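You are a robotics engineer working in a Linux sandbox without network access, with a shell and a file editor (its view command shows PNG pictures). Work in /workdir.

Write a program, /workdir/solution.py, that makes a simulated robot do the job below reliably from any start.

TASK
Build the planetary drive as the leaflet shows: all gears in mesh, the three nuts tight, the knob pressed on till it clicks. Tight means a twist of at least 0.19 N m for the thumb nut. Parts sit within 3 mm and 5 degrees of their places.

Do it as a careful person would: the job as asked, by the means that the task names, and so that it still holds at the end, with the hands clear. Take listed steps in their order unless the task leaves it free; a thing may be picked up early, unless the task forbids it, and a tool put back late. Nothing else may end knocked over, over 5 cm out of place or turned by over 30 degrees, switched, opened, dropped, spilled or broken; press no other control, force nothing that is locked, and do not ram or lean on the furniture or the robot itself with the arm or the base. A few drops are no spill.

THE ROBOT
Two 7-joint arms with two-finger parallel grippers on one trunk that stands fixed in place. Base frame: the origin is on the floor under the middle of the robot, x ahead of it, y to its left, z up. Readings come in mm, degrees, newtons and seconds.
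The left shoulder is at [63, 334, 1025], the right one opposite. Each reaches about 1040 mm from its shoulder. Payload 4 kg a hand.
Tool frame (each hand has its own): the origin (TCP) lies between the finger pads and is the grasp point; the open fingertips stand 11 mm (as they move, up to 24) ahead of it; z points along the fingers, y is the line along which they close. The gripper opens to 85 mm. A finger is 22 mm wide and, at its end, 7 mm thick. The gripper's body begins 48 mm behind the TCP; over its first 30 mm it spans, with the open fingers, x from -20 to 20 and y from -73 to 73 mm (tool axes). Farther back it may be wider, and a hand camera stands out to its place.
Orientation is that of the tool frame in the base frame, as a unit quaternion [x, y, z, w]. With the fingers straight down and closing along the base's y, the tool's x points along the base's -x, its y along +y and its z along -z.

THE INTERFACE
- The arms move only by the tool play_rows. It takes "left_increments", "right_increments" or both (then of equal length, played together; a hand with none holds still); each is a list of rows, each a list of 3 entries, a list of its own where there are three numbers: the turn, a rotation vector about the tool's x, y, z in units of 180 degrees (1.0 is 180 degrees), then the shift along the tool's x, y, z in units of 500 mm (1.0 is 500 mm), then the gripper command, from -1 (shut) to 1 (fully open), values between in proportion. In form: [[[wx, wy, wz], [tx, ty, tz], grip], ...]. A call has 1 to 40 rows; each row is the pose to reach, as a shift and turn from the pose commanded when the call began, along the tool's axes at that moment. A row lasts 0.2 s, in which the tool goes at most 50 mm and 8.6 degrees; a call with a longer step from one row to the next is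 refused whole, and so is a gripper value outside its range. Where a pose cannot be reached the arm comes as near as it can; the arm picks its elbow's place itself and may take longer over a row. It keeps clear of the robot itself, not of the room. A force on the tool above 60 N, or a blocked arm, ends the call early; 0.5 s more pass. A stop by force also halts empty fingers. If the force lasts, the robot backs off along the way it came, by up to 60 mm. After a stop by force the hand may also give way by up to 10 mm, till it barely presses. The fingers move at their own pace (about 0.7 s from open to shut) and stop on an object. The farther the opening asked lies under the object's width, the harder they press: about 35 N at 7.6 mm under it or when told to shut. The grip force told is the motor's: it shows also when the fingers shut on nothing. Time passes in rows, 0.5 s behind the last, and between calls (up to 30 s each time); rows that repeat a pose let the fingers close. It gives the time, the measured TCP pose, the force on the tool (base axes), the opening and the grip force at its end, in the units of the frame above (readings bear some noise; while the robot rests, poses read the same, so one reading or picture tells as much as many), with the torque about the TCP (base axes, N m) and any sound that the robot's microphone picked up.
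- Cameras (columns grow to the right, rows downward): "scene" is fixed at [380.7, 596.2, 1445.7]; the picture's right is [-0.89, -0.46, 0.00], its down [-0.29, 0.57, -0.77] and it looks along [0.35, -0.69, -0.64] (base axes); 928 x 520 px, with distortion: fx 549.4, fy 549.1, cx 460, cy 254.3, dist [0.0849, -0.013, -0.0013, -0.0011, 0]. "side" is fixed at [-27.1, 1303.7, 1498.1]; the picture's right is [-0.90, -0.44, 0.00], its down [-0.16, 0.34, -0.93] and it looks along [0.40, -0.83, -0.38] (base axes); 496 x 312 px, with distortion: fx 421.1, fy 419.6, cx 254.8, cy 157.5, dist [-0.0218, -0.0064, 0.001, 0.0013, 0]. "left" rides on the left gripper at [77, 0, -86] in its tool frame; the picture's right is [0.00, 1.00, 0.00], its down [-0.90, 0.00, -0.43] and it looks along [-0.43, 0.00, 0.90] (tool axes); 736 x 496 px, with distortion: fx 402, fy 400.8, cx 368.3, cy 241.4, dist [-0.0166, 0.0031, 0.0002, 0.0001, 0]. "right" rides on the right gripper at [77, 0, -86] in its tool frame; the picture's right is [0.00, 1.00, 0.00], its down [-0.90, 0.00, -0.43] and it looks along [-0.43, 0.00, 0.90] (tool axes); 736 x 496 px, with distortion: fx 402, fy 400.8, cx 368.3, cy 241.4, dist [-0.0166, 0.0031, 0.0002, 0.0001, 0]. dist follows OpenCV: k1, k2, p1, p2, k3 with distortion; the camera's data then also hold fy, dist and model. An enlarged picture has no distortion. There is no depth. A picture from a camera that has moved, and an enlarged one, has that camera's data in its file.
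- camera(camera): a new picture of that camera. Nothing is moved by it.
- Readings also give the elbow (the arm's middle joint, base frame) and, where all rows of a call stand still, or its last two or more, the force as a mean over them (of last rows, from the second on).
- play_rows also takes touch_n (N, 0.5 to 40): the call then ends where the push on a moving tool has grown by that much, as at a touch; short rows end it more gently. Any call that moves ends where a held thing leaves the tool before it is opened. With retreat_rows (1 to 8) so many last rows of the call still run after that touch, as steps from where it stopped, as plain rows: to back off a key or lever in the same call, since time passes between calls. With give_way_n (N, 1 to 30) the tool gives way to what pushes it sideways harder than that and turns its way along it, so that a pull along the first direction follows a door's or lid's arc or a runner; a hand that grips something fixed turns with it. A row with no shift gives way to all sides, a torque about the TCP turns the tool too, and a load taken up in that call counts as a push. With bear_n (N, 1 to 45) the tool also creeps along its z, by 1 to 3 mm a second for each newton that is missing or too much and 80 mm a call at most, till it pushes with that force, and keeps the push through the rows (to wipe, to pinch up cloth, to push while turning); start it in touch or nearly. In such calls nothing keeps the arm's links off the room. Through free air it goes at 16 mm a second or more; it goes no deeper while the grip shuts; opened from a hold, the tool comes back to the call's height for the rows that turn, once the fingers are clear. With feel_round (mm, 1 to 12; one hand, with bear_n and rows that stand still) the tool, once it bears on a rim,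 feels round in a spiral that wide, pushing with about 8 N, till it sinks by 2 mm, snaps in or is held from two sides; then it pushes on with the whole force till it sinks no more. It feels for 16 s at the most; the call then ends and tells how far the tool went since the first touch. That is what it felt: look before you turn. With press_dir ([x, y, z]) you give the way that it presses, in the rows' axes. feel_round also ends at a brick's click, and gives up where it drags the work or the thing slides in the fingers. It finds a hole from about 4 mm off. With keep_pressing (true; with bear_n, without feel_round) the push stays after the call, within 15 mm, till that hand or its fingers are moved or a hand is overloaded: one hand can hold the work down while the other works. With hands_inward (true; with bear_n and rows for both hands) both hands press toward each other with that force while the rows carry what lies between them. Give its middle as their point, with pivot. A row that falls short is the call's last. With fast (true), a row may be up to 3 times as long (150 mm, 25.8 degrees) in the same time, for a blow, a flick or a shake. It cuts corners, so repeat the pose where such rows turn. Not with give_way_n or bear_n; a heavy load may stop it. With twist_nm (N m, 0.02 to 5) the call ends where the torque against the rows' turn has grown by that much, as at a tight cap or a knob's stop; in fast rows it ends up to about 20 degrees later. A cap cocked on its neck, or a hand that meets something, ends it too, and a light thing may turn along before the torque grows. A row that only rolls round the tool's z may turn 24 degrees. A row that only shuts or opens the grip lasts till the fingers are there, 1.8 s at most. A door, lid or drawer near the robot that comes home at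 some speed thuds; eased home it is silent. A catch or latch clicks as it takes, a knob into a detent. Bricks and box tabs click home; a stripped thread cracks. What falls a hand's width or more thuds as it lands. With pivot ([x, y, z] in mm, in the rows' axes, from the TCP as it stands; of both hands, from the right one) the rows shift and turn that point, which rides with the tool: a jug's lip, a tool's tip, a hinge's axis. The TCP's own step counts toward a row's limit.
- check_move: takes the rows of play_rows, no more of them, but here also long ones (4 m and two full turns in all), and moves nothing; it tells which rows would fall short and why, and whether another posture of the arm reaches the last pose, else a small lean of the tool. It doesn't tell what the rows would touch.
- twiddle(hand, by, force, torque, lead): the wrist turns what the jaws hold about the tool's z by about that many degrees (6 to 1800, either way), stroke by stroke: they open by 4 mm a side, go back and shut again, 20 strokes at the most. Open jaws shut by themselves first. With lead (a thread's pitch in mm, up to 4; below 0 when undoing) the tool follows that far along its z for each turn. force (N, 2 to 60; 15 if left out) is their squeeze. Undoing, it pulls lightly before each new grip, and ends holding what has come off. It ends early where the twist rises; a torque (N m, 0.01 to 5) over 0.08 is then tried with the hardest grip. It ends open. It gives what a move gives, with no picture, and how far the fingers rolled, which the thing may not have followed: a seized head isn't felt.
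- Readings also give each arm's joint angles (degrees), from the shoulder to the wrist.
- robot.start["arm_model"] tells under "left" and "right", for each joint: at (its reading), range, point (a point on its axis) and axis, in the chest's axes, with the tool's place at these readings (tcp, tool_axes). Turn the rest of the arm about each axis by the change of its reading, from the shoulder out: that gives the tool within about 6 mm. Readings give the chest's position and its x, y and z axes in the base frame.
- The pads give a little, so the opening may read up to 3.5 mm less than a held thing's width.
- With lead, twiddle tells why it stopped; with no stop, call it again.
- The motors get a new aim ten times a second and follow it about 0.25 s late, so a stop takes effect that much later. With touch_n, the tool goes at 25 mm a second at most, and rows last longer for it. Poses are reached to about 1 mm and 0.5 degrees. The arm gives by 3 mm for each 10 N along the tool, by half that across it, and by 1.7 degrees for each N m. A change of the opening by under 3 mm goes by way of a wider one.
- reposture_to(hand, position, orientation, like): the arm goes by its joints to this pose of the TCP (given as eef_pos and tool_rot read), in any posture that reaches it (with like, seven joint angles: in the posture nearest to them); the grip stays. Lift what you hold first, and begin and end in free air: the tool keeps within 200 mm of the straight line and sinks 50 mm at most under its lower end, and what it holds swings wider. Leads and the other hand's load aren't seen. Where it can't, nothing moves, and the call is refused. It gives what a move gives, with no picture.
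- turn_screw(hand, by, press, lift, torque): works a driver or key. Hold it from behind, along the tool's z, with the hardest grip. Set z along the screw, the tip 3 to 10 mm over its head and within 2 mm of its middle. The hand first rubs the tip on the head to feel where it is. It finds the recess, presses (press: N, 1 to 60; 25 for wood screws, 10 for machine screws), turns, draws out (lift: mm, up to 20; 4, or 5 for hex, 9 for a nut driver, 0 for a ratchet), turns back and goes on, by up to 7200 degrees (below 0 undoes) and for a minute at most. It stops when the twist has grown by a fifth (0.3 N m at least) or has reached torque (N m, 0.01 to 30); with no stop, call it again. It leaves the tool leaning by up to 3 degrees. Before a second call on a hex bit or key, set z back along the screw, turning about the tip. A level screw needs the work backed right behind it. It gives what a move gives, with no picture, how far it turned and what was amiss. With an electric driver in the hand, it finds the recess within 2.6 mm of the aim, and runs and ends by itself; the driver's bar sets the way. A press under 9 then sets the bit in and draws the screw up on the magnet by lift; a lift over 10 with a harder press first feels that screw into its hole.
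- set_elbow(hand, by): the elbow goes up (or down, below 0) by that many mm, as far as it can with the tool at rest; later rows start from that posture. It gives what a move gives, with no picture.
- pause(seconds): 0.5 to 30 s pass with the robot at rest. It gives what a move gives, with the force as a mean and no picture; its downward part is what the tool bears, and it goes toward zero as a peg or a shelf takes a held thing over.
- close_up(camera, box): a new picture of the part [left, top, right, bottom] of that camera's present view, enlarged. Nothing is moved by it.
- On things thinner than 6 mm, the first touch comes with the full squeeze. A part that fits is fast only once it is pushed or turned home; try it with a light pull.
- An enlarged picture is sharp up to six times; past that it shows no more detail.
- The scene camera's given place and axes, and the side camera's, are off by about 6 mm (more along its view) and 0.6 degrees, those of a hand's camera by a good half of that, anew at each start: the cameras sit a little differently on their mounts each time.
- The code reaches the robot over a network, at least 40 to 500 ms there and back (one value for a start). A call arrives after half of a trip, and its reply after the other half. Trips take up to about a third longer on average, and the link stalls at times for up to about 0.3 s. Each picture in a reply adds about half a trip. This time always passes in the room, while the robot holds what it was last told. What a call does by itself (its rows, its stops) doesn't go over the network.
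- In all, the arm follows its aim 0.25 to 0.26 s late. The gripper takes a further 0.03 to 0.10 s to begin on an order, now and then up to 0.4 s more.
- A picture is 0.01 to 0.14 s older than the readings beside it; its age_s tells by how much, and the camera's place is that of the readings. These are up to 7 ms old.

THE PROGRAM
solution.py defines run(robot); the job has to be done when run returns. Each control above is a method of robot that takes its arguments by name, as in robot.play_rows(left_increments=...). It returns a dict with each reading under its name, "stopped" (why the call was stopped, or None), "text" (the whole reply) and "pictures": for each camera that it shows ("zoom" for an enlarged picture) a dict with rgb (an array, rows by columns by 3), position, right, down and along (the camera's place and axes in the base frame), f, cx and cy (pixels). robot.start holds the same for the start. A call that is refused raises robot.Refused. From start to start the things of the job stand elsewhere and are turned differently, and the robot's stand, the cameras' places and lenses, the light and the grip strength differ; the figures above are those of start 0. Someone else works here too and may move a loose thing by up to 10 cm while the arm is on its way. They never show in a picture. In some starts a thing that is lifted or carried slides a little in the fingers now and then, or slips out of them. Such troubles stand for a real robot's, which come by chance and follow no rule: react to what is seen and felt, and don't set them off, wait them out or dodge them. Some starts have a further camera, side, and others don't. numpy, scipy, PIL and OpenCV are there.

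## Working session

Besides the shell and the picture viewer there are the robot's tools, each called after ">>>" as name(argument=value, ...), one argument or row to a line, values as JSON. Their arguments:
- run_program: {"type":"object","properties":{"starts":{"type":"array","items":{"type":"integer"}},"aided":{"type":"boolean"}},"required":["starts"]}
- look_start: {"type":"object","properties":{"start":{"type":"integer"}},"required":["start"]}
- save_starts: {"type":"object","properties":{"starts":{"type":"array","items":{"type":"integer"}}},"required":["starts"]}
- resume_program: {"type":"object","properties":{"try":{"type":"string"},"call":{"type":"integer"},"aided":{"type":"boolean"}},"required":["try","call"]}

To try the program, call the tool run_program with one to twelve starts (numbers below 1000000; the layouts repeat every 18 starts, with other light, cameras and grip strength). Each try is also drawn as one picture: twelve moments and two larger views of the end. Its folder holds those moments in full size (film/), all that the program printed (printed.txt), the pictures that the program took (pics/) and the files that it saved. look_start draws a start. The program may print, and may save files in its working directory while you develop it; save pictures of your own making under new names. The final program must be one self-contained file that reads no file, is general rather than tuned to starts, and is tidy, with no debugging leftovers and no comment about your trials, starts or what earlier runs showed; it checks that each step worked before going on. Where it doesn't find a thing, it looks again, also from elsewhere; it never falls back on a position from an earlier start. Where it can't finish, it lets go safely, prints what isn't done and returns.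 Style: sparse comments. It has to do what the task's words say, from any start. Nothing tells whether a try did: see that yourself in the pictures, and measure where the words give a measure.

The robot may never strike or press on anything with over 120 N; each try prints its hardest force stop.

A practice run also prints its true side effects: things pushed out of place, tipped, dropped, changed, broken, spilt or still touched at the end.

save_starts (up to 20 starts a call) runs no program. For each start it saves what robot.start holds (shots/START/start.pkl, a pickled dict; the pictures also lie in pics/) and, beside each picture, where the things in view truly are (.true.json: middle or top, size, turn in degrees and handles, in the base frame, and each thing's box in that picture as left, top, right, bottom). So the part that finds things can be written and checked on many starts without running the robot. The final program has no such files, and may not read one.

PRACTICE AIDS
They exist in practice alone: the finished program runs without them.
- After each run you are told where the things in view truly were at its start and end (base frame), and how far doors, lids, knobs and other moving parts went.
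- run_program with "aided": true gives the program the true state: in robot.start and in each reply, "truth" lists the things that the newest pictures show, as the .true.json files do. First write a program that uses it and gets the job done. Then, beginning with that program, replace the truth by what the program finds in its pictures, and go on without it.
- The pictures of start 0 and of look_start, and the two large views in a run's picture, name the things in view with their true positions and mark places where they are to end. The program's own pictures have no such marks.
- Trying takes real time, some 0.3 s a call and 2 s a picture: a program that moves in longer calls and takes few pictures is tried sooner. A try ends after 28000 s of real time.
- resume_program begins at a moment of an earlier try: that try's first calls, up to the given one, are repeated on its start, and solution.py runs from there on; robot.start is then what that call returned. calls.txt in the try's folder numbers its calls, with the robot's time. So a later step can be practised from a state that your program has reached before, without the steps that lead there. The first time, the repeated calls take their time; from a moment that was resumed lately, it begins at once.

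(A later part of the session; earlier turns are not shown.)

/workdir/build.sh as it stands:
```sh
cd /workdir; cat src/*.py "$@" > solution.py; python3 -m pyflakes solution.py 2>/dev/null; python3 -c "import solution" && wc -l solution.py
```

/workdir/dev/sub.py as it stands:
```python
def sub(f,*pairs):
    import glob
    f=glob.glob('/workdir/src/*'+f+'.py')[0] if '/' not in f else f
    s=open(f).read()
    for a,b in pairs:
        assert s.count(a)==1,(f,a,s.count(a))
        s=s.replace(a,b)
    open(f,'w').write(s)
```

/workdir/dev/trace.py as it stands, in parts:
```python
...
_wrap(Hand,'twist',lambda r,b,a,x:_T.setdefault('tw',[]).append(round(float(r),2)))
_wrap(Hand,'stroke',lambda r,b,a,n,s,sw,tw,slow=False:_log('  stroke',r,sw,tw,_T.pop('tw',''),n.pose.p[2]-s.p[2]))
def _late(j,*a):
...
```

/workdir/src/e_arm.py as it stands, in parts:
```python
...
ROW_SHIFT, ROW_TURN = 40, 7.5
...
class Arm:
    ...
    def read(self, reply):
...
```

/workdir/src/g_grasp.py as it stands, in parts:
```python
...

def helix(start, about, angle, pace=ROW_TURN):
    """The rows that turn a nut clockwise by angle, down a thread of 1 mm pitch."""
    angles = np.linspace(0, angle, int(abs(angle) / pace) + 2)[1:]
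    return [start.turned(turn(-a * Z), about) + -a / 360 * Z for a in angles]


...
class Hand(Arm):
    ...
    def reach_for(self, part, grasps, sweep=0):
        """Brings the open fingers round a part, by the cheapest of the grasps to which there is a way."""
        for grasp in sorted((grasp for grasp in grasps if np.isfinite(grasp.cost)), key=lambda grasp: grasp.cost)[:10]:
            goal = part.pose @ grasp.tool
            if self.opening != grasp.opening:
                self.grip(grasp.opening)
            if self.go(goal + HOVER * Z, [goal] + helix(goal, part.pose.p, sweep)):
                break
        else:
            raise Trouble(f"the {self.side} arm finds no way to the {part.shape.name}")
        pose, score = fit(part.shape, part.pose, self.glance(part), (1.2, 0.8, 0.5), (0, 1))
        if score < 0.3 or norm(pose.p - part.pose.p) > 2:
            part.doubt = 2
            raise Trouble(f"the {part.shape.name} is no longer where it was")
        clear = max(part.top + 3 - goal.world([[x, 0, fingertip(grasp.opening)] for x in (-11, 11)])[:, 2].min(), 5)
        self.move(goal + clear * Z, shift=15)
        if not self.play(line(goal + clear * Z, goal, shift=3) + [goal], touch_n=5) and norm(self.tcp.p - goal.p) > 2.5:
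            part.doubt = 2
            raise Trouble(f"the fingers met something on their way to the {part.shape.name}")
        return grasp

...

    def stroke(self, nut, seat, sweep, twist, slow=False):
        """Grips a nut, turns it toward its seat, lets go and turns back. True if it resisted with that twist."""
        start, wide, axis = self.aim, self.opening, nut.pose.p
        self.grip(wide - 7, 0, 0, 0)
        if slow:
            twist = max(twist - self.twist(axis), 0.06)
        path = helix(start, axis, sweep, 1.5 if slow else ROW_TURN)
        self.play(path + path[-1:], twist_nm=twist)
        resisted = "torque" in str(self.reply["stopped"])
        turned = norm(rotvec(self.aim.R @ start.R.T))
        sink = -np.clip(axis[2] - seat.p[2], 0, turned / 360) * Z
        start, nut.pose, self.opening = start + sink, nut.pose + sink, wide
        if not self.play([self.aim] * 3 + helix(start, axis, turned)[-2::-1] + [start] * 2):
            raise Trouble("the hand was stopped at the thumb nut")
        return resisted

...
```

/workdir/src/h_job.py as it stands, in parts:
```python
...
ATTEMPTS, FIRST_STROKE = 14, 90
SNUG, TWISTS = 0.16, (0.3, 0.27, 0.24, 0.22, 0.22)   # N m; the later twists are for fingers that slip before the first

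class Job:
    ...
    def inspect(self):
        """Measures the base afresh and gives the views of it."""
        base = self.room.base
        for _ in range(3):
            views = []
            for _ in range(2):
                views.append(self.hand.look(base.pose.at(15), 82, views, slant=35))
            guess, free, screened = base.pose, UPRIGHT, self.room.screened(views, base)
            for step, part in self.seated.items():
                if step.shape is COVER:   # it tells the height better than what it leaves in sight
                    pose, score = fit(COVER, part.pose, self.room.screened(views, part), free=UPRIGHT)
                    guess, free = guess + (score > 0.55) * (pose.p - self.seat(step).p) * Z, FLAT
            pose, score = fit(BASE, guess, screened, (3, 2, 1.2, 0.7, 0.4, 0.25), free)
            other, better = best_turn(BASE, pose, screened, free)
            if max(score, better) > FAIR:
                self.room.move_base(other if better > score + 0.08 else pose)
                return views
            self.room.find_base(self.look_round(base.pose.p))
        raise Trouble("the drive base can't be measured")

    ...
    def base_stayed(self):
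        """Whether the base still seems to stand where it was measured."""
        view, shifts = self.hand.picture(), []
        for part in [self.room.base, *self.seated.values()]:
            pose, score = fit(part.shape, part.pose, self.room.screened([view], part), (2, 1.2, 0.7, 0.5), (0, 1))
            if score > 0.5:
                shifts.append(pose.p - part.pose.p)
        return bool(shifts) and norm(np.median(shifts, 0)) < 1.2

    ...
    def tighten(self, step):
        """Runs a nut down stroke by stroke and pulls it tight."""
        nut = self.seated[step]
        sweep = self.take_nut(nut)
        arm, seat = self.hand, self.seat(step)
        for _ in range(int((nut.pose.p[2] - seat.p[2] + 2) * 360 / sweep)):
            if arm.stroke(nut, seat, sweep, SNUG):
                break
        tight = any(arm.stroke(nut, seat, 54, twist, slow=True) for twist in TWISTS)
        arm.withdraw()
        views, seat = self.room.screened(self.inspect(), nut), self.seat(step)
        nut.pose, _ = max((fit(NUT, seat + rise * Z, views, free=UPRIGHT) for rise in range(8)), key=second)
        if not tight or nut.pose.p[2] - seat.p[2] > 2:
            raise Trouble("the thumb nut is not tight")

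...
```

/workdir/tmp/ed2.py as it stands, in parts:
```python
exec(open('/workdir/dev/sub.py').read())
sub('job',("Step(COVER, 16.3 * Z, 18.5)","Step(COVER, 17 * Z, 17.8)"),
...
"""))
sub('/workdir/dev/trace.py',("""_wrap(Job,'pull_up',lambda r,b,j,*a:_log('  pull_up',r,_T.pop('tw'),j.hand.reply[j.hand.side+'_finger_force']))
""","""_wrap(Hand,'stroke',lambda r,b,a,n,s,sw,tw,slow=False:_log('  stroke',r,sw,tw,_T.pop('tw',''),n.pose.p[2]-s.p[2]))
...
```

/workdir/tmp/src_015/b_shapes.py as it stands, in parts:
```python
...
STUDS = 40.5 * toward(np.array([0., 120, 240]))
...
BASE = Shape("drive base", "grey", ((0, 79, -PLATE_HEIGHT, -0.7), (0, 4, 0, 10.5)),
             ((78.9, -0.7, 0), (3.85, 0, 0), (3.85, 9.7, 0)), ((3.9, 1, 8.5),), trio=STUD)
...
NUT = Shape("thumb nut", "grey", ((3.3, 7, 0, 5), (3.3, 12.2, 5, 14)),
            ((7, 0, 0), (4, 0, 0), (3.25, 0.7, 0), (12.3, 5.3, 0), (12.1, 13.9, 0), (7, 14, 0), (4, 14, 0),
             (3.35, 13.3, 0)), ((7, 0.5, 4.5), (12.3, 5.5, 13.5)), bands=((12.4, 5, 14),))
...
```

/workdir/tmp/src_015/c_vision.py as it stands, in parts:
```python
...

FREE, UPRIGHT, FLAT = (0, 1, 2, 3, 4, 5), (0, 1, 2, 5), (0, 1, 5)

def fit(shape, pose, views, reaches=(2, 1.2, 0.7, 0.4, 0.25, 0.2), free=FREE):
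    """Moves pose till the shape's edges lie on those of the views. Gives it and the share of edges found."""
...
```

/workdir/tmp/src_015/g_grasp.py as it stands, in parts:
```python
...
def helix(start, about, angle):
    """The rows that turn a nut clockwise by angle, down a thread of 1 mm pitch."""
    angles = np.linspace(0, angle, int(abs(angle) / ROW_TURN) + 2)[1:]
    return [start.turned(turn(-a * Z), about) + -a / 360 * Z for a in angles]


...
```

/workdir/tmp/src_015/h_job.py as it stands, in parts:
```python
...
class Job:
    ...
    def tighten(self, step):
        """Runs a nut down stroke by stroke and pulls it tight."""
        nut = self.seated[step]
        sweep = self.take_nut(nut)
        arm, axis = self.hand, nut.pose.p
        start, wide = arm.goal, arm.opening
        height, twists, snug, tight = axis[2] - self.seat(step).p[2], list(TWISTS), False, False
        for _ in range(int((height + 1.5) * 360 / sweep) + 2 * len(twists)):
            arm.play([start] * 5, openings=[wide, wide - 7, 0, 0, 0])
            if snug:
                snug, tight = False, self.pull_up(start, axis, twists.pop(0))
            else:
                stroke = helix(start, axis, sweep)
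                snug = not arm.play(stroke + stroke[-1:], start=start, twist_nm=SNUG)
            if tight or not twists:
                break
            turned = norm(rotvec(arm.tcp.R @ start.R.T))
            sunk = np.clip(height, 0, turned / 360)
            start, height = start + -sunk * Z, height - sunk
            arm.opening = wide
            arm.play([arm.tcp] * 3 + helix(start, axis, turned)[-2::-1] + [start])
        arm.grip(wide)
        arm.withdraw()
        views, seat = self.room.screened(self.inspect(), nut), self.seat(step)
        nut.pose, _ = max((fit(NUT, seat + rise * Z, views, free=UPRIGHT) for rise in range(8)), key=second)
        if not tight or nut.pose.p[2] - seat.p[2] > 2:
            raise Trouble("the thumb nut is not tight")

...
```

>>> resume_program(
  try="015_start3",
  call=324,
)

```text
start 3: the program ran to its end; ended at 1613 s after 390 calls; force stops 0; side effects: none; picture: runs/022_start3/film.png
truly, at the start (base frame, mm): drive base middle [717.0, -109.0, 783.0], turned -94.0 degrees; brass bush middle [769.0, -222.0, 756.0], turned -45.0 degrees; planet gear middle [826.0, 253.0, 753.0], turned 76.0 degrees; brass bush middle [568.0, -390.0, 748.0], turned -144.0 degrees; planet gear middle [563.0, 105.0, 747.0], turned -2.0 degrees; brass bush middle [822.0, -279.0, 756.0], turned -152.0 degrees; planet gear middle [562.0, 272.0, 747.0], turned 84.0 degrees; sun gear middle [592.0, -54.0, 762.0], turned 163.0 degrees; ring gear middle [735.0, 88.0, 755.0], turned -90.0 degrees; gear cover middle [752.0, -398.0, 756.0], turned -88.0 degrees; thumb nut middle [737.0, -299.0, 755.0], turned -176.0 degrees; thumb nut middle [725.0, -513.0, 747.0], turned -66.0 degrees; thumb nut middle [562.0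, -129.0, 747.0], turned -119.0 degrees; hand knob middle [582.0, -228.0, 750.0], turned 72.0 degrees; sun gear board middle [715.0, -344.0, 744.0], turned -88.0 degrees; ring gear board middle [707.0, 135.0, 744.0], turned -90.0 degrees
truly, at the end (base frame, mm): drive base middle [717.0, -109.0, 783.0], turned -94.0 degrees; planet gear middle [757.0, -112.0, 805.0], turned 68.0 degrees; planet gear middle [695.0, -143.0, 805.0], turned -52.0 degrees; brass bush middle [757.0, -112.0, 806.0], turned -159.0 degrees; planet gear middle [700.0, -73.0, 805.0], turned 44.0 degrees; sun gear middle [717.0, -109.0, 820.0], turned 145.0 degrees; ring gear middle [717.0, -110.0, 805.0], turned -69.0 degrees; gear cover middle [716.0, -109.0, 823.0], turned -94.0 degrees; thumb nut middle [694.0, -143.0, 826.0], turned -143.0 degrees; thumb nut middle [757.0, -112.0, 826.0], turned 41.0 degrees; thumb nut middle [699.0, -73.0, 826.0], turned -146.0 degrees; hand knob middle [717.0, -109.0, 842.0], turned 72.0 degrees; knurled nut middle [636.0, 550.0, 830.0], turned -90.0 degrees; rack jaw middle [670.0, 540.0, 817.0], turned 90.0 degrees; shaft bracket middle [677.0, 550.0, 823.0], turned -90.0 degrees; knurled nut middle [718.0, 550.0, 830.0], turned -90.0 degrees
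Setback: the thumb nut is not tight.
The planetary drive is built.
```

```bash
cd /workdir; cut -c1-150 runs/022_start3/trace.txt | grep -v 'stroke False 1[25]0' | head -150
```

```text
546 c327 STEP 9 thumb nut
555 c331   locate thumb nut 2 [ 726.35 -512.93  739.32] tilt 1 0.5
566 c336      {'touch_n': 5}  [ 727.4 -502.4  767.7] [ 0.7 -0.7 -0.7] 34.2
566 c336   reach right thumb nut lean 40 world 40 cost 3.22 glance 0.85 ()
570 c338      {'touch_n': 5}  [ 727.2 -502.5  778.2] [-0.5 -0.3 -0.1] 24.9
572 c340   load [ 1.37 -0.32 -1.48] [-0.05 -0.04 -0.05] [0.79, 0.79] 0.79 24.9
585 c344   stayed True 0.93
585 c345   load [-0.5  -0.01  0.6 ] [ 0.04 -0.06  0.03] [0.85, 0.85] 0.85 24.9
587 c347   load [-0.01  0.01  0.  ] [-0. -0.  0.] [0.8, 0.79] 0.8 24.9
589 c348   offer [ 749.09 -119.28  846.52]
590 c349      {'touch_n': 3} STOP [ 749.3 -118.6  853.4] [-0.2 -0.2 -0.5] 24.9
594 c350      {'twist_nm': 0.16}  [ 750.8 -103.8  853. ] [3.3 2.2 1.4] 24.9 [-0.01, -0.01, 0.04] 19.4 -51
596 c351      {'touch_n': 2.5} STOP [ 750.8 -103.8  853.1] [ 1.2  1.7 -0.7] 24.9
596 c351   inserted True [ 1.84 15.49  7.22]
608 c358   inspect right [0.46 0.38 0.09] -0.12 0.8 0.67
608 c358   seated [0.03 0.08 5.97] -0.0 0.64
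618 c363      {'touch_n': 5}  [ 756.4 -115.1  853. ] [ 0.6 -0.5 -1. ] 33.6
618 c363   reach right thumb nut lean 16 world 16 cost 2.26 glance 0.82 (120,)
624 c365      {'twist_nm': 0.16}  [ 755.2 -109.6  852.8] [ 0.9 -0.2  0.3] 25.1 [0.02, -0.03, -0.01] 20.4 -49
636 c368      {'twist_nm': 0.16}  [ 754.6 -109.2  852.7] [1.3 0.1 0.6] 24.8 [-0.06, 0.04, 0.04] 19.5 -49
647 c371      {'twist_nm': 0.16}  [ 754.8 -109.4  852.1] [-3.3 -1.2  0.4] 24.7 [-0.09, 0.08, 0.01] 19.9 -49
658 c374      {'twist_nm': 0.16}  [ 755.1 -109.6  851.6] [ 1.6 -1.5 -0.7] 24.6 [-0.01, -0.03, 0.0] 19.3 -49
669 c377      {'twist_nm': 0.16}  [ 755.3 -109.6  851. ] [ 0.9 -2.5  0.1] 24.6 [-0.03, -0.04, 0.03] 19.8 -49
681 c380      {'twist_nm': 0.16}  [ 755.4 -109.6  851.5] [ 1.  -1.9  3. ] 24.0 [-0.08, -0.04, 0.01] 19.8 -49
692 c383      {'twist_nm': 0.16}  [ 754.8 -109.6  850.6] [-0.5 -0.1  0.2] 24.4 [-0.08, -0.01, 0.01] 19.8 -48
703 c386      {'twist_nm': 0.16}  [ 755.2 -110.1  849.8] [ 1.3 -2.5 -0.3] 24.5 [-0.05, 0.0, -0.06] 19.6 -49
714 c389      {'twist_nm': 0.16}  [ 754.8 -109.5  850.9] [ 1.3 -1.3  2.1] 24.2 [-0.04, -0.01, -0.06] 19.5 -49
725 c392      {'twist_nm': 0.16}  [ 755.  -109.8  849.9] [ 1.8 -1.9  0.1] 23.8 [0.02, -0.01, 0.0] 20.4 -48
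736 c395      {'twist_nm': 0.16}  [ 755.2 -109.8  849.1] [-2.  -1.9  0.4] 24.0 [-0.07, 0.03, -0.06] 19.4 -48
748 c398      {'twist_nm': 0.16}  [ 754.8 -109.3  849.1] [-0.1  0.7  0.6] 24.0 [-0.11, 0.02, 0.03] 19.6 -48
759 c401      {'twist_nm': 0.16}  [ 755.2 -109.9  848.7] [ 2.3 -0.8  2.7] 23.9 [-0.04, -0.04, -0.03] 20.1 -48
770 c404      {'twist_nm': 0.16}  [ 754.7 -109.5  848.3] [-0.1  0.4  0.5] 24.1 [0.01, 0.05, -0.04] 20.0 -48
781 c407      {'twist_nm': 0.16}  [ 754.7 -109.6  848. ] [-2.2 -0.9  0.5] 24.1 [-0.11, 0.22, -0.02] 19.5 -47
792 c410      {'twist_nm': 0.16}  [ 754.7 -109.5  847.8] [0.1 0.3 0.5] 23.9 [-0.04, 0.05, -0.05] 19.8 -48
804 c413      {'twist_nm': 0.16}  [ 755.2 -110.1  847.4] [ 2.1 -2.1  1.1] 24.1 [-0.01, -0.02, -0.05] 20.0 -47
812 c416      {'twist_nm': 0.16} STOP [ 755.2 -114.   846.8] [2.3 1.2 0.2] 24.0 [-0.05, -0.08, -0.05] 20.0 33
815 c417   stroke True 120 0.16  0.18
833 c423      {'twist_nm': np.float64(0.30714826287069735)}  [ 754.4 -113.5  846.9] [ 3.3 -2.  -0.1] 25.0 [-0.1, -0.08, 0.05] 20.0 20
836 c424   stroke False 54 0.3 [-0.01] 0.04
853 c430      {'twist_nm': np.float64(0.3000662571994083)}  [ 754.3 -113.2  846.6] [ 0.7 -2.2  1.3] 24.9 [-0.05, -0.01, 0.06] 19.8 19
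856 c431   stroke False 54 0.27 [-0.03] 0.0
873 c437      {'twist_nm': np.float64(0.25597686608098713)}  [ 754.1 -113.1  845.9] [ 5.1 -1.8 -0.5] 24.8 [0.02, -0.09, 0.12] 19.6 19
877 c438   stroke False 54 0.24 [-0.02] 0.0
888 c444      {'twist_nm': np.float64(0.19901621025150149)} STOP [ 755.  -115.8  846.9] [0.8 0.5 0.5] 24.3 [-0.02, -0.06, -0.08] 19.5 55
890 c445   stroke True 54 0.22 [0.02] 0.0
899 c451   inspect right [-0.08  0.22  0.05] 0.06 0.75 0.7
899 c451   tight [-0.1  -0.36  0.4 ]
899 c451 STEP 10 thumb nut
905 c455   locate thumb nut 2 [ 561.4  -128.71  739.33] tilt 0 0.75
918 c460      {'touch_n': 5}  [ 561.6 -128.8  768.7] [-0.4 -0.6  0.2] 35.3
918 c460   reach right thumb nut lean 16 world 16 cost 0.77 glance 0.88 ()
922 c462      {'touch_n': 5}  [ 561.2 -128.2  778.7] [-0.4 -0.6 -0.1] 24.5
924 c464   load [ 0.28 -0.35 -0.12] [-0.3  -0.47 -0.09] [0.8, 0.82] 0.82 24.5
926 c466   stayed True 0.64
926 c467   load [ 0.1   0.01 -0.08] [-0.03  0.1  -0.01] [0.75, 0.75] 0.75 24.5
929 c469   load [-0.1   0.01  0.11] [-0.06  0.05 -0.01] [0.76, 0.76] 0.76 24.5
930 c470   offer [699.44 -73.09 848.69]
933 c471      {'touch_n': 3} STOP [698.9 -73.  854.1] [-0.1  1.4  0.5] 24.0
936 c472      {'twist_nm': 0.16}  [698.8 -72.5 853.9] [-0.3  0.3  2.3] 24.0 [0.04, 0.02, 0.03] 20.0 -49
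938 c473      {'touch_n': 2.5} STOP [698.8 -72.5 853.9] [ 0.3  0.5 -0.3] 24.0
938 c473   inserted True [-0.53  0.59  5.84]
950 c480   inspect right [ 0.34 -0.03 -0.29] -0.26 0.83 0.73
950 c480   seated [-0.26  0.13  5.98] 0.0 0.6
959 c485      {'touch_n': 5}  [698.8 -71.8 850.5] [-0.2 -0.1 -0.5] 33.6
959 c485   reach right thumb nut lean 0 world 0 cost 1.47 glance 0.84 (150,)
966 c487      {'twist_nm': 0.16}  [699.2 -72.9 850.1] [-0.9 -3.6  0.5] 23.9 [-0.02, -0.02, 0.05] 20.6 -109
979 c490      {'twist_nm': 0.16}  [699.  -73.5 850.5] [-2.3 -3.   2.6] 23.9 [-0.03, 0.05, 0.03] 20.1 -108
993 c493      {'twist_nm': 0.16}  [698.6 -72.9 849.2] [ 0.8 -2.1  0.3] 24.1 [0.0, -0.02, -0.02] 19.9 -108
1005 c496      {'twist_nm': 0.16}  [698.9 -72.8 849.3] [ 0.6 -1.  -0.4] 24.1 [0.0, 0.02, -0.04] 19.6 -108
1018 c499      {'twist_nm': 0.16}  [699.3 -72.3 849.2] [-0.9  1.5  0.2] 24.0 [0.0, 0.01, -0.02] 19.4 -108
1030 c502      {'twist_nm': 0.16}  [698.6 -73.4 848.3] [-2.1 -1.7  0.8] 23.9 [-0.02, 0.14, 0.03] 20.7 -108
1043 c505      {'twist_nm': 0.16}  [699.1 -72.8 848.6] [-1.9 -2.2  2.6] 23.9 [0.01, -0.01, -0.01] 20.0 -108
1056 c508      {'twist_nm': 0.16}  [699.  -72.4 847.7] [1.2 0.  3.5] 23.9 [-0.01, 0.0, 0.01] 19.5 -108
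1069 c511      {'twist_nm': 0.16}  [699.1 -72.5 846.7] [-0.7  0.3 -0.7] 23.9 [0.0, 0.02, 0.01] 19.5 -108
1083 c514      {'twist_nm': 0.16}  [699.2 -72.6 846.5] [ 0.3 -0.9  0. ] 23.9 [0.03, 0.09, -0.04] 19.6 -108
1096 c517      {'twist_nm': 0.16}  [699.1 -73.  845.8] [ 0.  -3.1 -0.6] 24.2 [-0.06, -0.03, 0.01] 20.0 -108
1108 c520      {'twist_nm': 0.16}  [699.1 -72.  845.7] [-0.4 -0.9 -0.2] 24.0 [-0.07, 0.0, 0.0] 19.4 -108
1121 c523      {'twist_nm': 0.16}  [698.8 -72.6 844.8] [-1.9 -3.2  0.4] 23.9 [-0.1, -0.02, -0.04] 19.5 -108
1134 c526      {'twist_nm': 0.16} STOP [699.1 -73.  845. ] [ 1.2 -1.2  0.4] 23.9 [-0.05, 0.07, -0.06] 20.0 -91
1140 c527   stroke True 150 0.16  0.2
1158 c533      {'twist_nm': np.float64(0.3200099089822582)}  [699.6 -73.  844.5] [ 3.1 -2.1 -0.4] 24.5 [-0.04, -0.14, 0.1] 19.6 -11
1161 c534   stroke False 54 0.3 [-0.02] 0.05
1179 c540      {'twist_nm': np.float64(0.24486304549272844)}  [699.6 -72.9 844.6] [-0.2 -4.1 -0.8] 24.0 [-0.04, -0.11, 0.04] 20.0 -11
1182 c541   stroke False 54 0.27 [0.03] 0.0
1194 c547      {'twist_nm': np.float64(0.2150438624516192)} STOP [699.8 -72.9 844.2] [ 0.5 -1.1  0.6] 24.6 [-0.07, -0.02, -0.08] 20.0 16
1197 c548   stroke True 54 0.24 [0.02] 0.0
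1204 c554   inspect right [ 0.23 -0.47  0.14] -1.17 0.84 0.71
1204 c554   tight [-1.62  0.    0.23]
1204 c554 STEP 11 thumb nut
1210 c558   locate thumb nut 2 [ 736.55 -298.57  747.73] tilt 1 0.69
1222 c563      {'touch_n': 5}  [ 735.6 -299.1  776.5] [-0.1  0.  -0.2] 34.6
1222 c563   reach right thumb nut lean 8 world 8 cost 0.74 glance 0.87 ()
1226 c565      {'touch_n': 5}  [ 736.4 -299.9  786.3] [-0.2  0.3  0.5] 24.8
1227 c567   load [-0.14 -0.32 -0.51] [-0.04  0.34 -0.01] [0.77, 0.77] 0.77 24.8
1230 c569   stayed True 0.61
1230 c570   load [ 0.16  0.03 -0.14] [-0.13  0.29 -0.02] [0.78, 0.78] 0.78 24.8
1233 c572   load [-0.01 -0.01 -0.03] [ 0.04 -0.23  0.01] [0.76, 0.76] 0.76 24.8
1234 c573   offer [ 694.61 -143.47  847.41]
1236 c574      {'touch_n': 3} STOP [ 694.3 -143.8  853.4] [-0.1 -0.1  0.6] 24.6
1240 c575      {'twist_nm': 0.16}  [ 693.2 -142.5  853.1] [0.6 0.3 0.7] 24.6 [0.03, -0.02, -0.02] 18.3 -8
1241 c576      {'touch_n': 2.5} STOP [ 693.2 -142.5  853.1] [-0.4  1.  -0.2] 24.6
1241 c576   inserted True [-1.29  0.98  6.31]
1250 c583   inspect right [0.4  0.73 0.1 ] -1.39 0.84 0.74
1250 c583   seated [ 0.65 -1.19  6.25] 0.0 0.64
1261 c588      {'touch_n': 5}  [ 694.7 -142.1  851.8] [0.5 0.8 0.4] 33.5
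1261 c588   reach right thumb nut lean 0 world 0 cost 1.45 glance 0.83 (150,)
1268 c590      {'twist_nm': 0.16}  [ 694.6 -142.5  851.3] [-3.8 -1.1  1.3] 24.8 [0.02, 0.08, 0.03] 20.0 -22
1280 c593      {'twist_nm': 0.16}  [ 694.3 -142.5  851.1] [-2.3  1.5  1.6] 24.7 [-0.05, 0.04, -0.03] 19.6 -21
1293 c596      {'twist_nm': 0.16}  [ 694.4 -142.3  850.1] [-3.6 -0.8  0.3] 24.9 [0.03, 0.06, 0.02] 20.0 -21
1306 c599      {'twist_nm': 0.16}  [ 694.2 -142.8  849.2] [-3.6  0.1  0.5] 24.3 [-0.01, 0.03, 0.0] 19.6 -21
1320 c602      {'twist_nm': 0.16}  [ 694.5 -142.9  848.7] [ 0.3  0.4 -2.1] 24.8 [0.0, -0.07, 0.0] 19.7 -21
1333 c605      {'twist_nm': 0.16}  [ 694.4 -142.3  848.3] [-1.5  2.1  0.1] 24.7 [0.03, 0.0, -0.02] 20.0 -21
1346 c608      {'twist_nm': 0.16}  [ 694.2 -142.3  848.9] [-0.1 -0.4  0.3] 24.9 [-0.01, -0.01, 0.01] 19.4 -21
1359 c611      {'twist_nm': 0.16}  [ 694.5 -142.3  847.6] [-0.3  1.1  0.3] 24.5 [-0.01, -0.03, 0.0] 19.8 -21
1373 c614      {'twist_nm': 0.16}  [ 693.8 -142.2  847.3] [-2.5  1.9  0. ] 24.8 [0.04, -0.01, -0.01] 19.4 -21
1386 c617      {'twist_nm': 0.16}  [ 693.9 -142.1  846.6] [-2.2  1.2  1.1] 24.5 [0.02, 0.02, -0.06] 19.7 -21
1398 c620      {'twist_nm': 0.16}  [ 694.8 -142.4  846.3] [1.1 2.5 0.3] 24.1 [0.1, -0.03, 0.02] 19.8 -21
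1411 c623      {'twist_nm': 0.16}  [ 694.1 -142.1  846.5] [-0.8  0.8 -0.4] 24.3 [0.07, -0.04, 0.0] 20.0 -21
1424 c626      {'twist_nm': 0.16}  [ 694.2 -142.1  845.5] [ 2.9  2.6 -1.7] 24.5 [0.03, -0.02, -0.04] 19.6 -21
1438 c629      {'twist_nm': 0.16} STOP [ 694.3 -142.3  845.2] [-0.5  0.9  0.2] 24.5 [0.06, 0.0, -0.11] 20.3 4
1443 c630   stroke True 150 0.16  0.49
1461 c636      {'twist_nm': np.float64(0.31096675534273754)}  [ 694.  -143.1  844.9] [-3.8  1.8  0.2] 24.8 [0.06, 0.14, 0.11] 20.0 75
1465 c637   stroke False 54 0.3 [-0.01] 0.34
1476 c643      {'twist_nm': np.float64(0.2693650367515933)} STOP [ 694.  -143.   844.9] [ 0.3  0.  -0.6] 24.4 [-0.06, 0.11, 0.0] 19.5 112
1478 c644   stroke True 54 0.27 [0.0] 0.29
1486 c650   inspect right [-0.25 -1.34  0.51] -6.77 0.83 0.74
1486 c650 !! tighten the thumb nut is not tight
1486 c650 recover
1492 c652 STEP 11 thumb nut
1500 c657      {'touch_n': 5}  [ 692.5 -139.4  849.9] [-0.3 -0.2 -0.3] 33.3
1500 c657   reach right thumb nut lean 0 world 0 cost 1.76 glance 0.79 (150,)
1503 c659      {'twist_nm': 0.16} STOP [ 692.7 -138.9  850.2] [-0.1 -0.7  0.4] 24.2 [-0.02, -0.05, 0.01] 19.5 114
1505 c660   stroke True 150 0.16  4.71
1522 c666      {'twist_nm': np.float64(0.3448853960611872)}  [ 694.9 -140.8  850.8] [ 7.1 -0.6 -0.3] 25.0 [0.01, -0.19, 0.08] 20.0 68
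1526 c667   stroke False 54 0.3 [-0.04] 4.56
1543 c673      {'twist_nm': np.float64(0.3302846034814876)}  [ 695.3 -140.5  850.5] [5.8 0.1 0.1] 24.9 [0.0, -0.13, 0.11] 20.0 67
1546 c674   stroke False 54 0.27 [-0.06] 4.41
1556 c680      {'twist_nm': np.float64(0.25029904267845166)} STOP [ 692.9 -138.5  849.7] [1.5 0.5 0.8] 24.3 [-0.02, 0.03, 0.05] 19.7 108
1558 c681   stroke True 54 0.24 [-0.01] 4.37
1566 c687   inspect right [ 0.18  0.1  -0.42] 3.21 0.81 0.69
1566 c687   tight [ 2.6  -1.5   0.58]
1566 c687 STEP 12 hand knob
1572 c691   locate hand knob 2 [ 582.29 -227.83  740.36] tilt 1 0.57
1584 c696      {'touch_n': 5}  [ 579.  -226.9  768.3] [ 0.5 -0.1 -0.1] 35.9
1584 c696   reach right hand knob lean 16 world 16 cost 1.05 glance 0.89 ()
1588 c698      {'touch_n': 5}  [ 579.  -227.4  778.9] [-0.2  0.1 -0.1] 25.5
1590 c700   load [ 0.24 -0.34  0.79] [-0.14 -0.82  0.12] [0.92, 0.94] 0.94 25.5
1593 c702   stayed True 0
1593 c703   load [ 0.01 -0.    0.03] [-0.01  0.42 -0.44] [0.9, 0.91] 0.91 25.5
1595 c705   load [-0.02 -0.    0.02] [ 0.02 -0.09  0.23] [0.85, 0.85] 0.85 25.5
```

```bash
cd /workdir && tail -n +151 <(cut -c1-150 runs/022_start3/trace.txt | grep -v 'stroke False 1[25]0'); cat dev/x5.py dev/x5h.py; for r in 018 019 020; do echo == $r; cut -c1-170 runs/${r}_start3/trace.txt | grep -v "{'" | head -24; done
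```

```text
1596 c706   offer [ 714.16 -109.76  861.68]
1598 c707      {'touch_n': 3} STOP [ 714.3 -110.5  869.1] [-0.7  0.2 -0.8] 25.5
1600 c708      {'touch_n': 6} STOP [ 714.3 -109.3  867.1] [-0.8 -0.1  1.2] 25.5
1603 c709   * play_rows snap None 
1603 c709      {'touch_n': 9}  [ 713.3 -109.3  860.8] [-1.6  1.4  4.9] 25.5
1605 c710      {'touch_n': 7} STOP [ 713.2 -109.2  860.5] [-1.5  1.4 -0.7] 25.5
1605 c710   inserted True [-0.86  0.58 -0.55]
1613 c714 END
def _build(j):
    _setup(j); s=stance_at(12,5,4); at=lambda a:s.turned(turn(-a*Z),axis); ang=lambda:-rotvec(arm.tcp.R@s.R.T)[2]
    for k in range(5):
        stroke(at(75),-70); y=yaw(); _log('undo',y)
        if y>70: break
    for tw in (.06,.10,.14,.18,.22,.26):
        y=yaw(); a=ang(); arm.play(arc(s,a,a+y-66)+[at(a+y-66)]); a=a+y-66; y=yaw(); w=arm.width
        p=arc(s,a,a+58,1.5); ok=arm.play(p,start=at(a),twist_nm=tw); _log('RAMP',tw,not ok,'from',y,w,'tool',round(ang()-a,1),'nut',yaw(),arm.width)
        if ok: break
        a=ang(); arm.play(arc(s,a,a+yaw()-72))
    b=heading(axis-arm.shoulder)
    for v,k in (((12,5,4),{}),((12,5,3.2),{}),((8,0,3,0,b+20),{}),((3,0,2.5,0,b+20),{})):
        r=[]
        for n in range(2): stroke(stance_at(*v),45,**k); r.append((yaw(),arm.force.round().tolist()))
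        _log('VAR',v,list(k),r)
    arm.grip(wide); arm.move(stance_at(3,0,3.5,0,b))
    for tq,f in ((.2,15),(.3,60)):
        o=j.robot.twiddle(hand='right',by=60,force=f,torque=tq,lead=1.0); arm.read(o); _log('TW',tq,f,yaw(),o['stopped'],o.get('strokes'),o.get('fingers rolled'))
    arm.grip(wide); arm.withdraw()
Job.build=_build
def _setup(j):
    global arm,axis,wide,b0,nut
    j.prepare(); step=STEPS[9]; nut=j.seated[step]
    j.take_nut(nut); arm=j.hand; axis=nut.pose.p; wide=arm.opening; b0=heading(arm.goal.R[:,0])
def yaw():
    T=arm.robot.camera(camera='right')['truth']; T=T['things'] if isinstance(T,dict) else T
    T=[t for t in T if t['name']=='thumb nut' and t['centre'][2]>800]
    return T[0]['yaw'] if T else None
def stance_at(lean,out,up,roll=0,b=None):
    b=b0 if b is None else b
    R=turn(roll*toward(b))@stance(b,lean); return Pose(axis+out*toward(b)+up*Z-fingertip(24.4)*R[:,2],R)
def arc(s,a,b,pace=7.5): return [s.turned(turn(-x*Z),axis) for x in np.linspace(a,b,int(abs(b-a)/pace-1e-6)+2)[1:]]
def stroke(s,by,pace=7.5,**k):
    arm.opening=wide; arm.play([arm.tcp]*2+line(arm.tcp,s,shift=5)+[s]); arm.play([s]*3,openings=[0]*3)
    p=arc(s,0,by,pace); return arm.play(p+p[-1:],start=s,**k)
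== 018
952 c499   reach right thumb nut lean 16 world 16 cost 2.45 glance 0.86 (120,)
952 c500 begin tool -0.1 nut 25.0 33.8 -0.01
958 c504 closed tool 90.2 nut 25.0 23.8 -0.01
962 c506 undone tool 14.9 nut 25.0 24.7 0.01
967 c511 closed tool 90.1 nut 25.0 24.0 0.01
972 c513 undone tool 15.2 nut 26.0 24.8 -0.02
977 c518 closed tool 90.2 nut 26.0 24.2 0.08
980 c520 undone tool 15.1 nut 98.0 24.3 0.0
982 c523 step tool 20.0 nut 94.0 24.3 0.02 0.02
983 c525 step tool 25.1 nut 89.0 24.3 0.02 0.02
985 c527 step tool 29.9 nut 84.0 24.3 -0.02 -0.02
986 c529 step tool 35.0 nut 79.0 24.3 -0.02 -0.02
987 c531 step tool 39.9 nut 74.0 24.3 -0.0 -0.0
988 c533 step tool 45.0 nut 69.0 24.3 -0.01 -0.01
992 c537 step tool 50.2 nut 64.0 24.3 -0.02 0.03
993 c539 step tool 55.3 nut 59.0 24.3 0.05 0.05
994 c541 step tool 60.0 nut 55.0 24.3 0.03 0.03
998 c545 step tool 65.3 nut 50.0 24.3 0.04 0.04
999 c547 step tool 69.8 nut 45.0 24.1 0.03 0.03
1002 c551 step tool 75.0 nut 40.0 24.1 0.02 0.06
1005 c555 step tool 77.0 nut 39.0 24.1 0.0 0.05
1009 c559 step tool 79.1 nut 37.0 24.1 0.04 0.07
1013 c563 step tool 81.1 nut 36.0 24.1 0.07 0.12
1016 c567 step tool 82.9 nut 34.0 24.4 0.02 0.09
== 019
952 c499   reach right thumb nut lean 16 world 16 cost 2.45 glance 0.86 (120,)
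961 c503 undo 25.0
969 c507 undo 26.0
977 c511 undo 99.0
987 c515 RAMP 0.05 True 56.0
992 c519 RAMP 0.08 True 53.0
998 c523 RAMP 0.11 True 46.0
1004 c527 RAMP 0.14 True 44.0
1011 c531 RAMP 0.17 True 42.0
1022 c539 VAR (16, 3, 6) [] [(32.0, [2.0, -2.0, 0.0]), (32.0, [-2.0, 1.0, -0.0])]
1035 c547 VAR (16, 3, 6) ['twist_nm'] [(31.0, [-1.0, -0.0, -0.0]), (30.0, [-0.0, 2.0, -0.0])]
1048 c555 VAR (16, 6.6, 6) [] [(30.0, [3.0, -0.0, 0.0]), (30.0, [0.0, 0.0, 2.0])]
1060 c563 VAR (16, 0, 9) [] [(29.0, [-1.0, -0.0, 1.0]), (29.0, [2.0, -2.0, -0.0])]
1073 c571 VAR (16, 6.6, 9) [] [(29.0, [1.0, -2.0, 0.0]), (29.0, [3.0, -2.0, -0.0])]
1088 c579 VAR (16, 6.6, 9) ['twist_nm'] [(28.0, [-1.0, -0.0, 0.0]), (28.0, [0.0, -0.0, 1.0])]
1101 c587 VAR (16, 0, 11.5) [] [(28.0, [-1.0, -1.0, 6.0]), (28.0, [-1.0, -2.0, -3.0])]
1115 c595 VAR (16, 9.5, 6) [] [(25.0, [15.0, 3.0, 0.0]), (23.0, [9.0, -3.0, 0.0])]
1129 c603 VAR (40, 3, 10) [] [(22.0, [6.0, -0.0, 1.0]), (22.0, [6.0, -1.0, -1.0])]
1136 c606   * play_rows None stopped in row 6 (right hand): the held thing left the tool; the commanded pose is now the measured one 
1142 c610   * play_rows None stopped in row 4 (right hand): the held thing left the tool; the commanded pose is now the measured one 
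1142 c611 VAR (16, 3, 7, 8) [] [(20.0, [-0.0, -0.0, 0.0]), (19.0, [-0.0, 0.0, 1.0])]
1150 c615 END
== 020
950 c497   reach right thumb nut lean 16 world 16 cost 2.45 glance 0.87 (120,)
958 c501 undo 53.0
965 c505 undo 113.0
973 c510 RAMP 0.06 True from 65.0 24.4 tool 16.6 nut 49.0 24.4
982 c517 RAMP 0.1 True from 67.0 24.4 tool 20.0 nut 47.0 24.4
992 c524 RAMP 0.14 True from 67.0 24.4 tool 25.6 nut 41.0 24.4
1002 c531 RAMP 0.18 True from 66.0 24.4 tool 27.5 nut 39.0 24.4
1013 c538 RAMP 0.22 True from 66.0 24.0 tool 32.0 nut 34.0 24.3
1025 c545 RAMP 0.26 True from 66.0 23.7 tool 35.3 nut 32.0 24.1
1039 c555 VAR (12, 5, 4) [] [(41.0, [-0.0, -0.0, 1.0]), (13.0, [-0.0, -3.0, 2.0])]
1052 c563 VAR (12, 5, 3.2) [] [(11.0, [-0.0, -2.0, 1.0]), (-9.0, [0.0, 0.0, -0.0])]
1064 c571 VAR (8, 0, 3, 0, np.float64(37.332793031901915)) [] [(-9.0, [-0.0, 1.0, -0.0]), (-18.0, [0.0, 1.0, 0.0])]
1077 c579 VAR (3, 0, 2.5, 0, np.float64(37.332793031901915)) [] [(-18.0, [2.0, -2.0, 0.0]), (-18.0, [-1.0, -0.0, 0.0])]
1088 c583 TW 0.2 15 -18.0 None 1 60.0
1096 c585 TW 0.3 60 -18.0 None 1 60.0
1100 c587   * play_rows None None OOR
1105 c589 END
```

```bash
cd /workdir && cat > tmp/ed3.py <<'EOF'
exec(open('/workdir/dev/sub.py').read())
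sub('job',("(0.3, 0.27, 0.24, 0.22, 0.22)","(0.3, 0.3, 0.27, 0.24, 0.22, 0.22)"),
("arm.stroke(nut, seat, 54, twist, slow=True)","arm.stroke(nut, seat, 45, twist, exact=True)"),
("""            pose, score = fit(BASE, guess, screened, (3, 2, 1.2, 0.7, 0.4, 0.25), free)
""","""            if sum(part.mounted for part in self.room.parts if part.shape is NUT) == len(STUDS):
                free = SHIFT   # no stud is left to tell its turn by
            pose, score = fit(BASE, guess, screened, (3, 2, 1.2, 0.7, 0.4, 0.25), free)
"""),("(2, 1.2, 0.7, 0.5), (0, 1))","(2, 1.2, 0.7, 0.5), SHIFT)"))
sub('vision',("FREE, UPRIGHT, FLAT = (0, 1, 2, 3, 4, 5), (0, 1, 2, 5), (0, 1, 5)","FREE, UPRIGHT, FLAT, SHIFT = (0, 1, 2, 3, 4, 5), (0, 1, 2, 5), (0, 1, 5), (0, 1)"))
sub('grasp',("(1.2, 0.8, 0.5), (0, 1))","(1.2, 0.8, 0.5), SHIFT)"),("twist, slow=False","twist, exact=False"),("        if slow:\n","        if exact:\n"),
("helix(start, axis, sweep, 1.5 if slow else ROW_TURN)","helix(start, axis, sweep)"),("angle, pace=ROW_TURN)","angle)"),("abs(angle) / pace","abs(angle) / ROW_TURN"))
sub('/workdir/dev/trace.py',("slow=False","exact=False"))
EOF
python3 tmp/ed3.py; sh build.sh dev/trace.py
```

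```text
1993 solution.py
```

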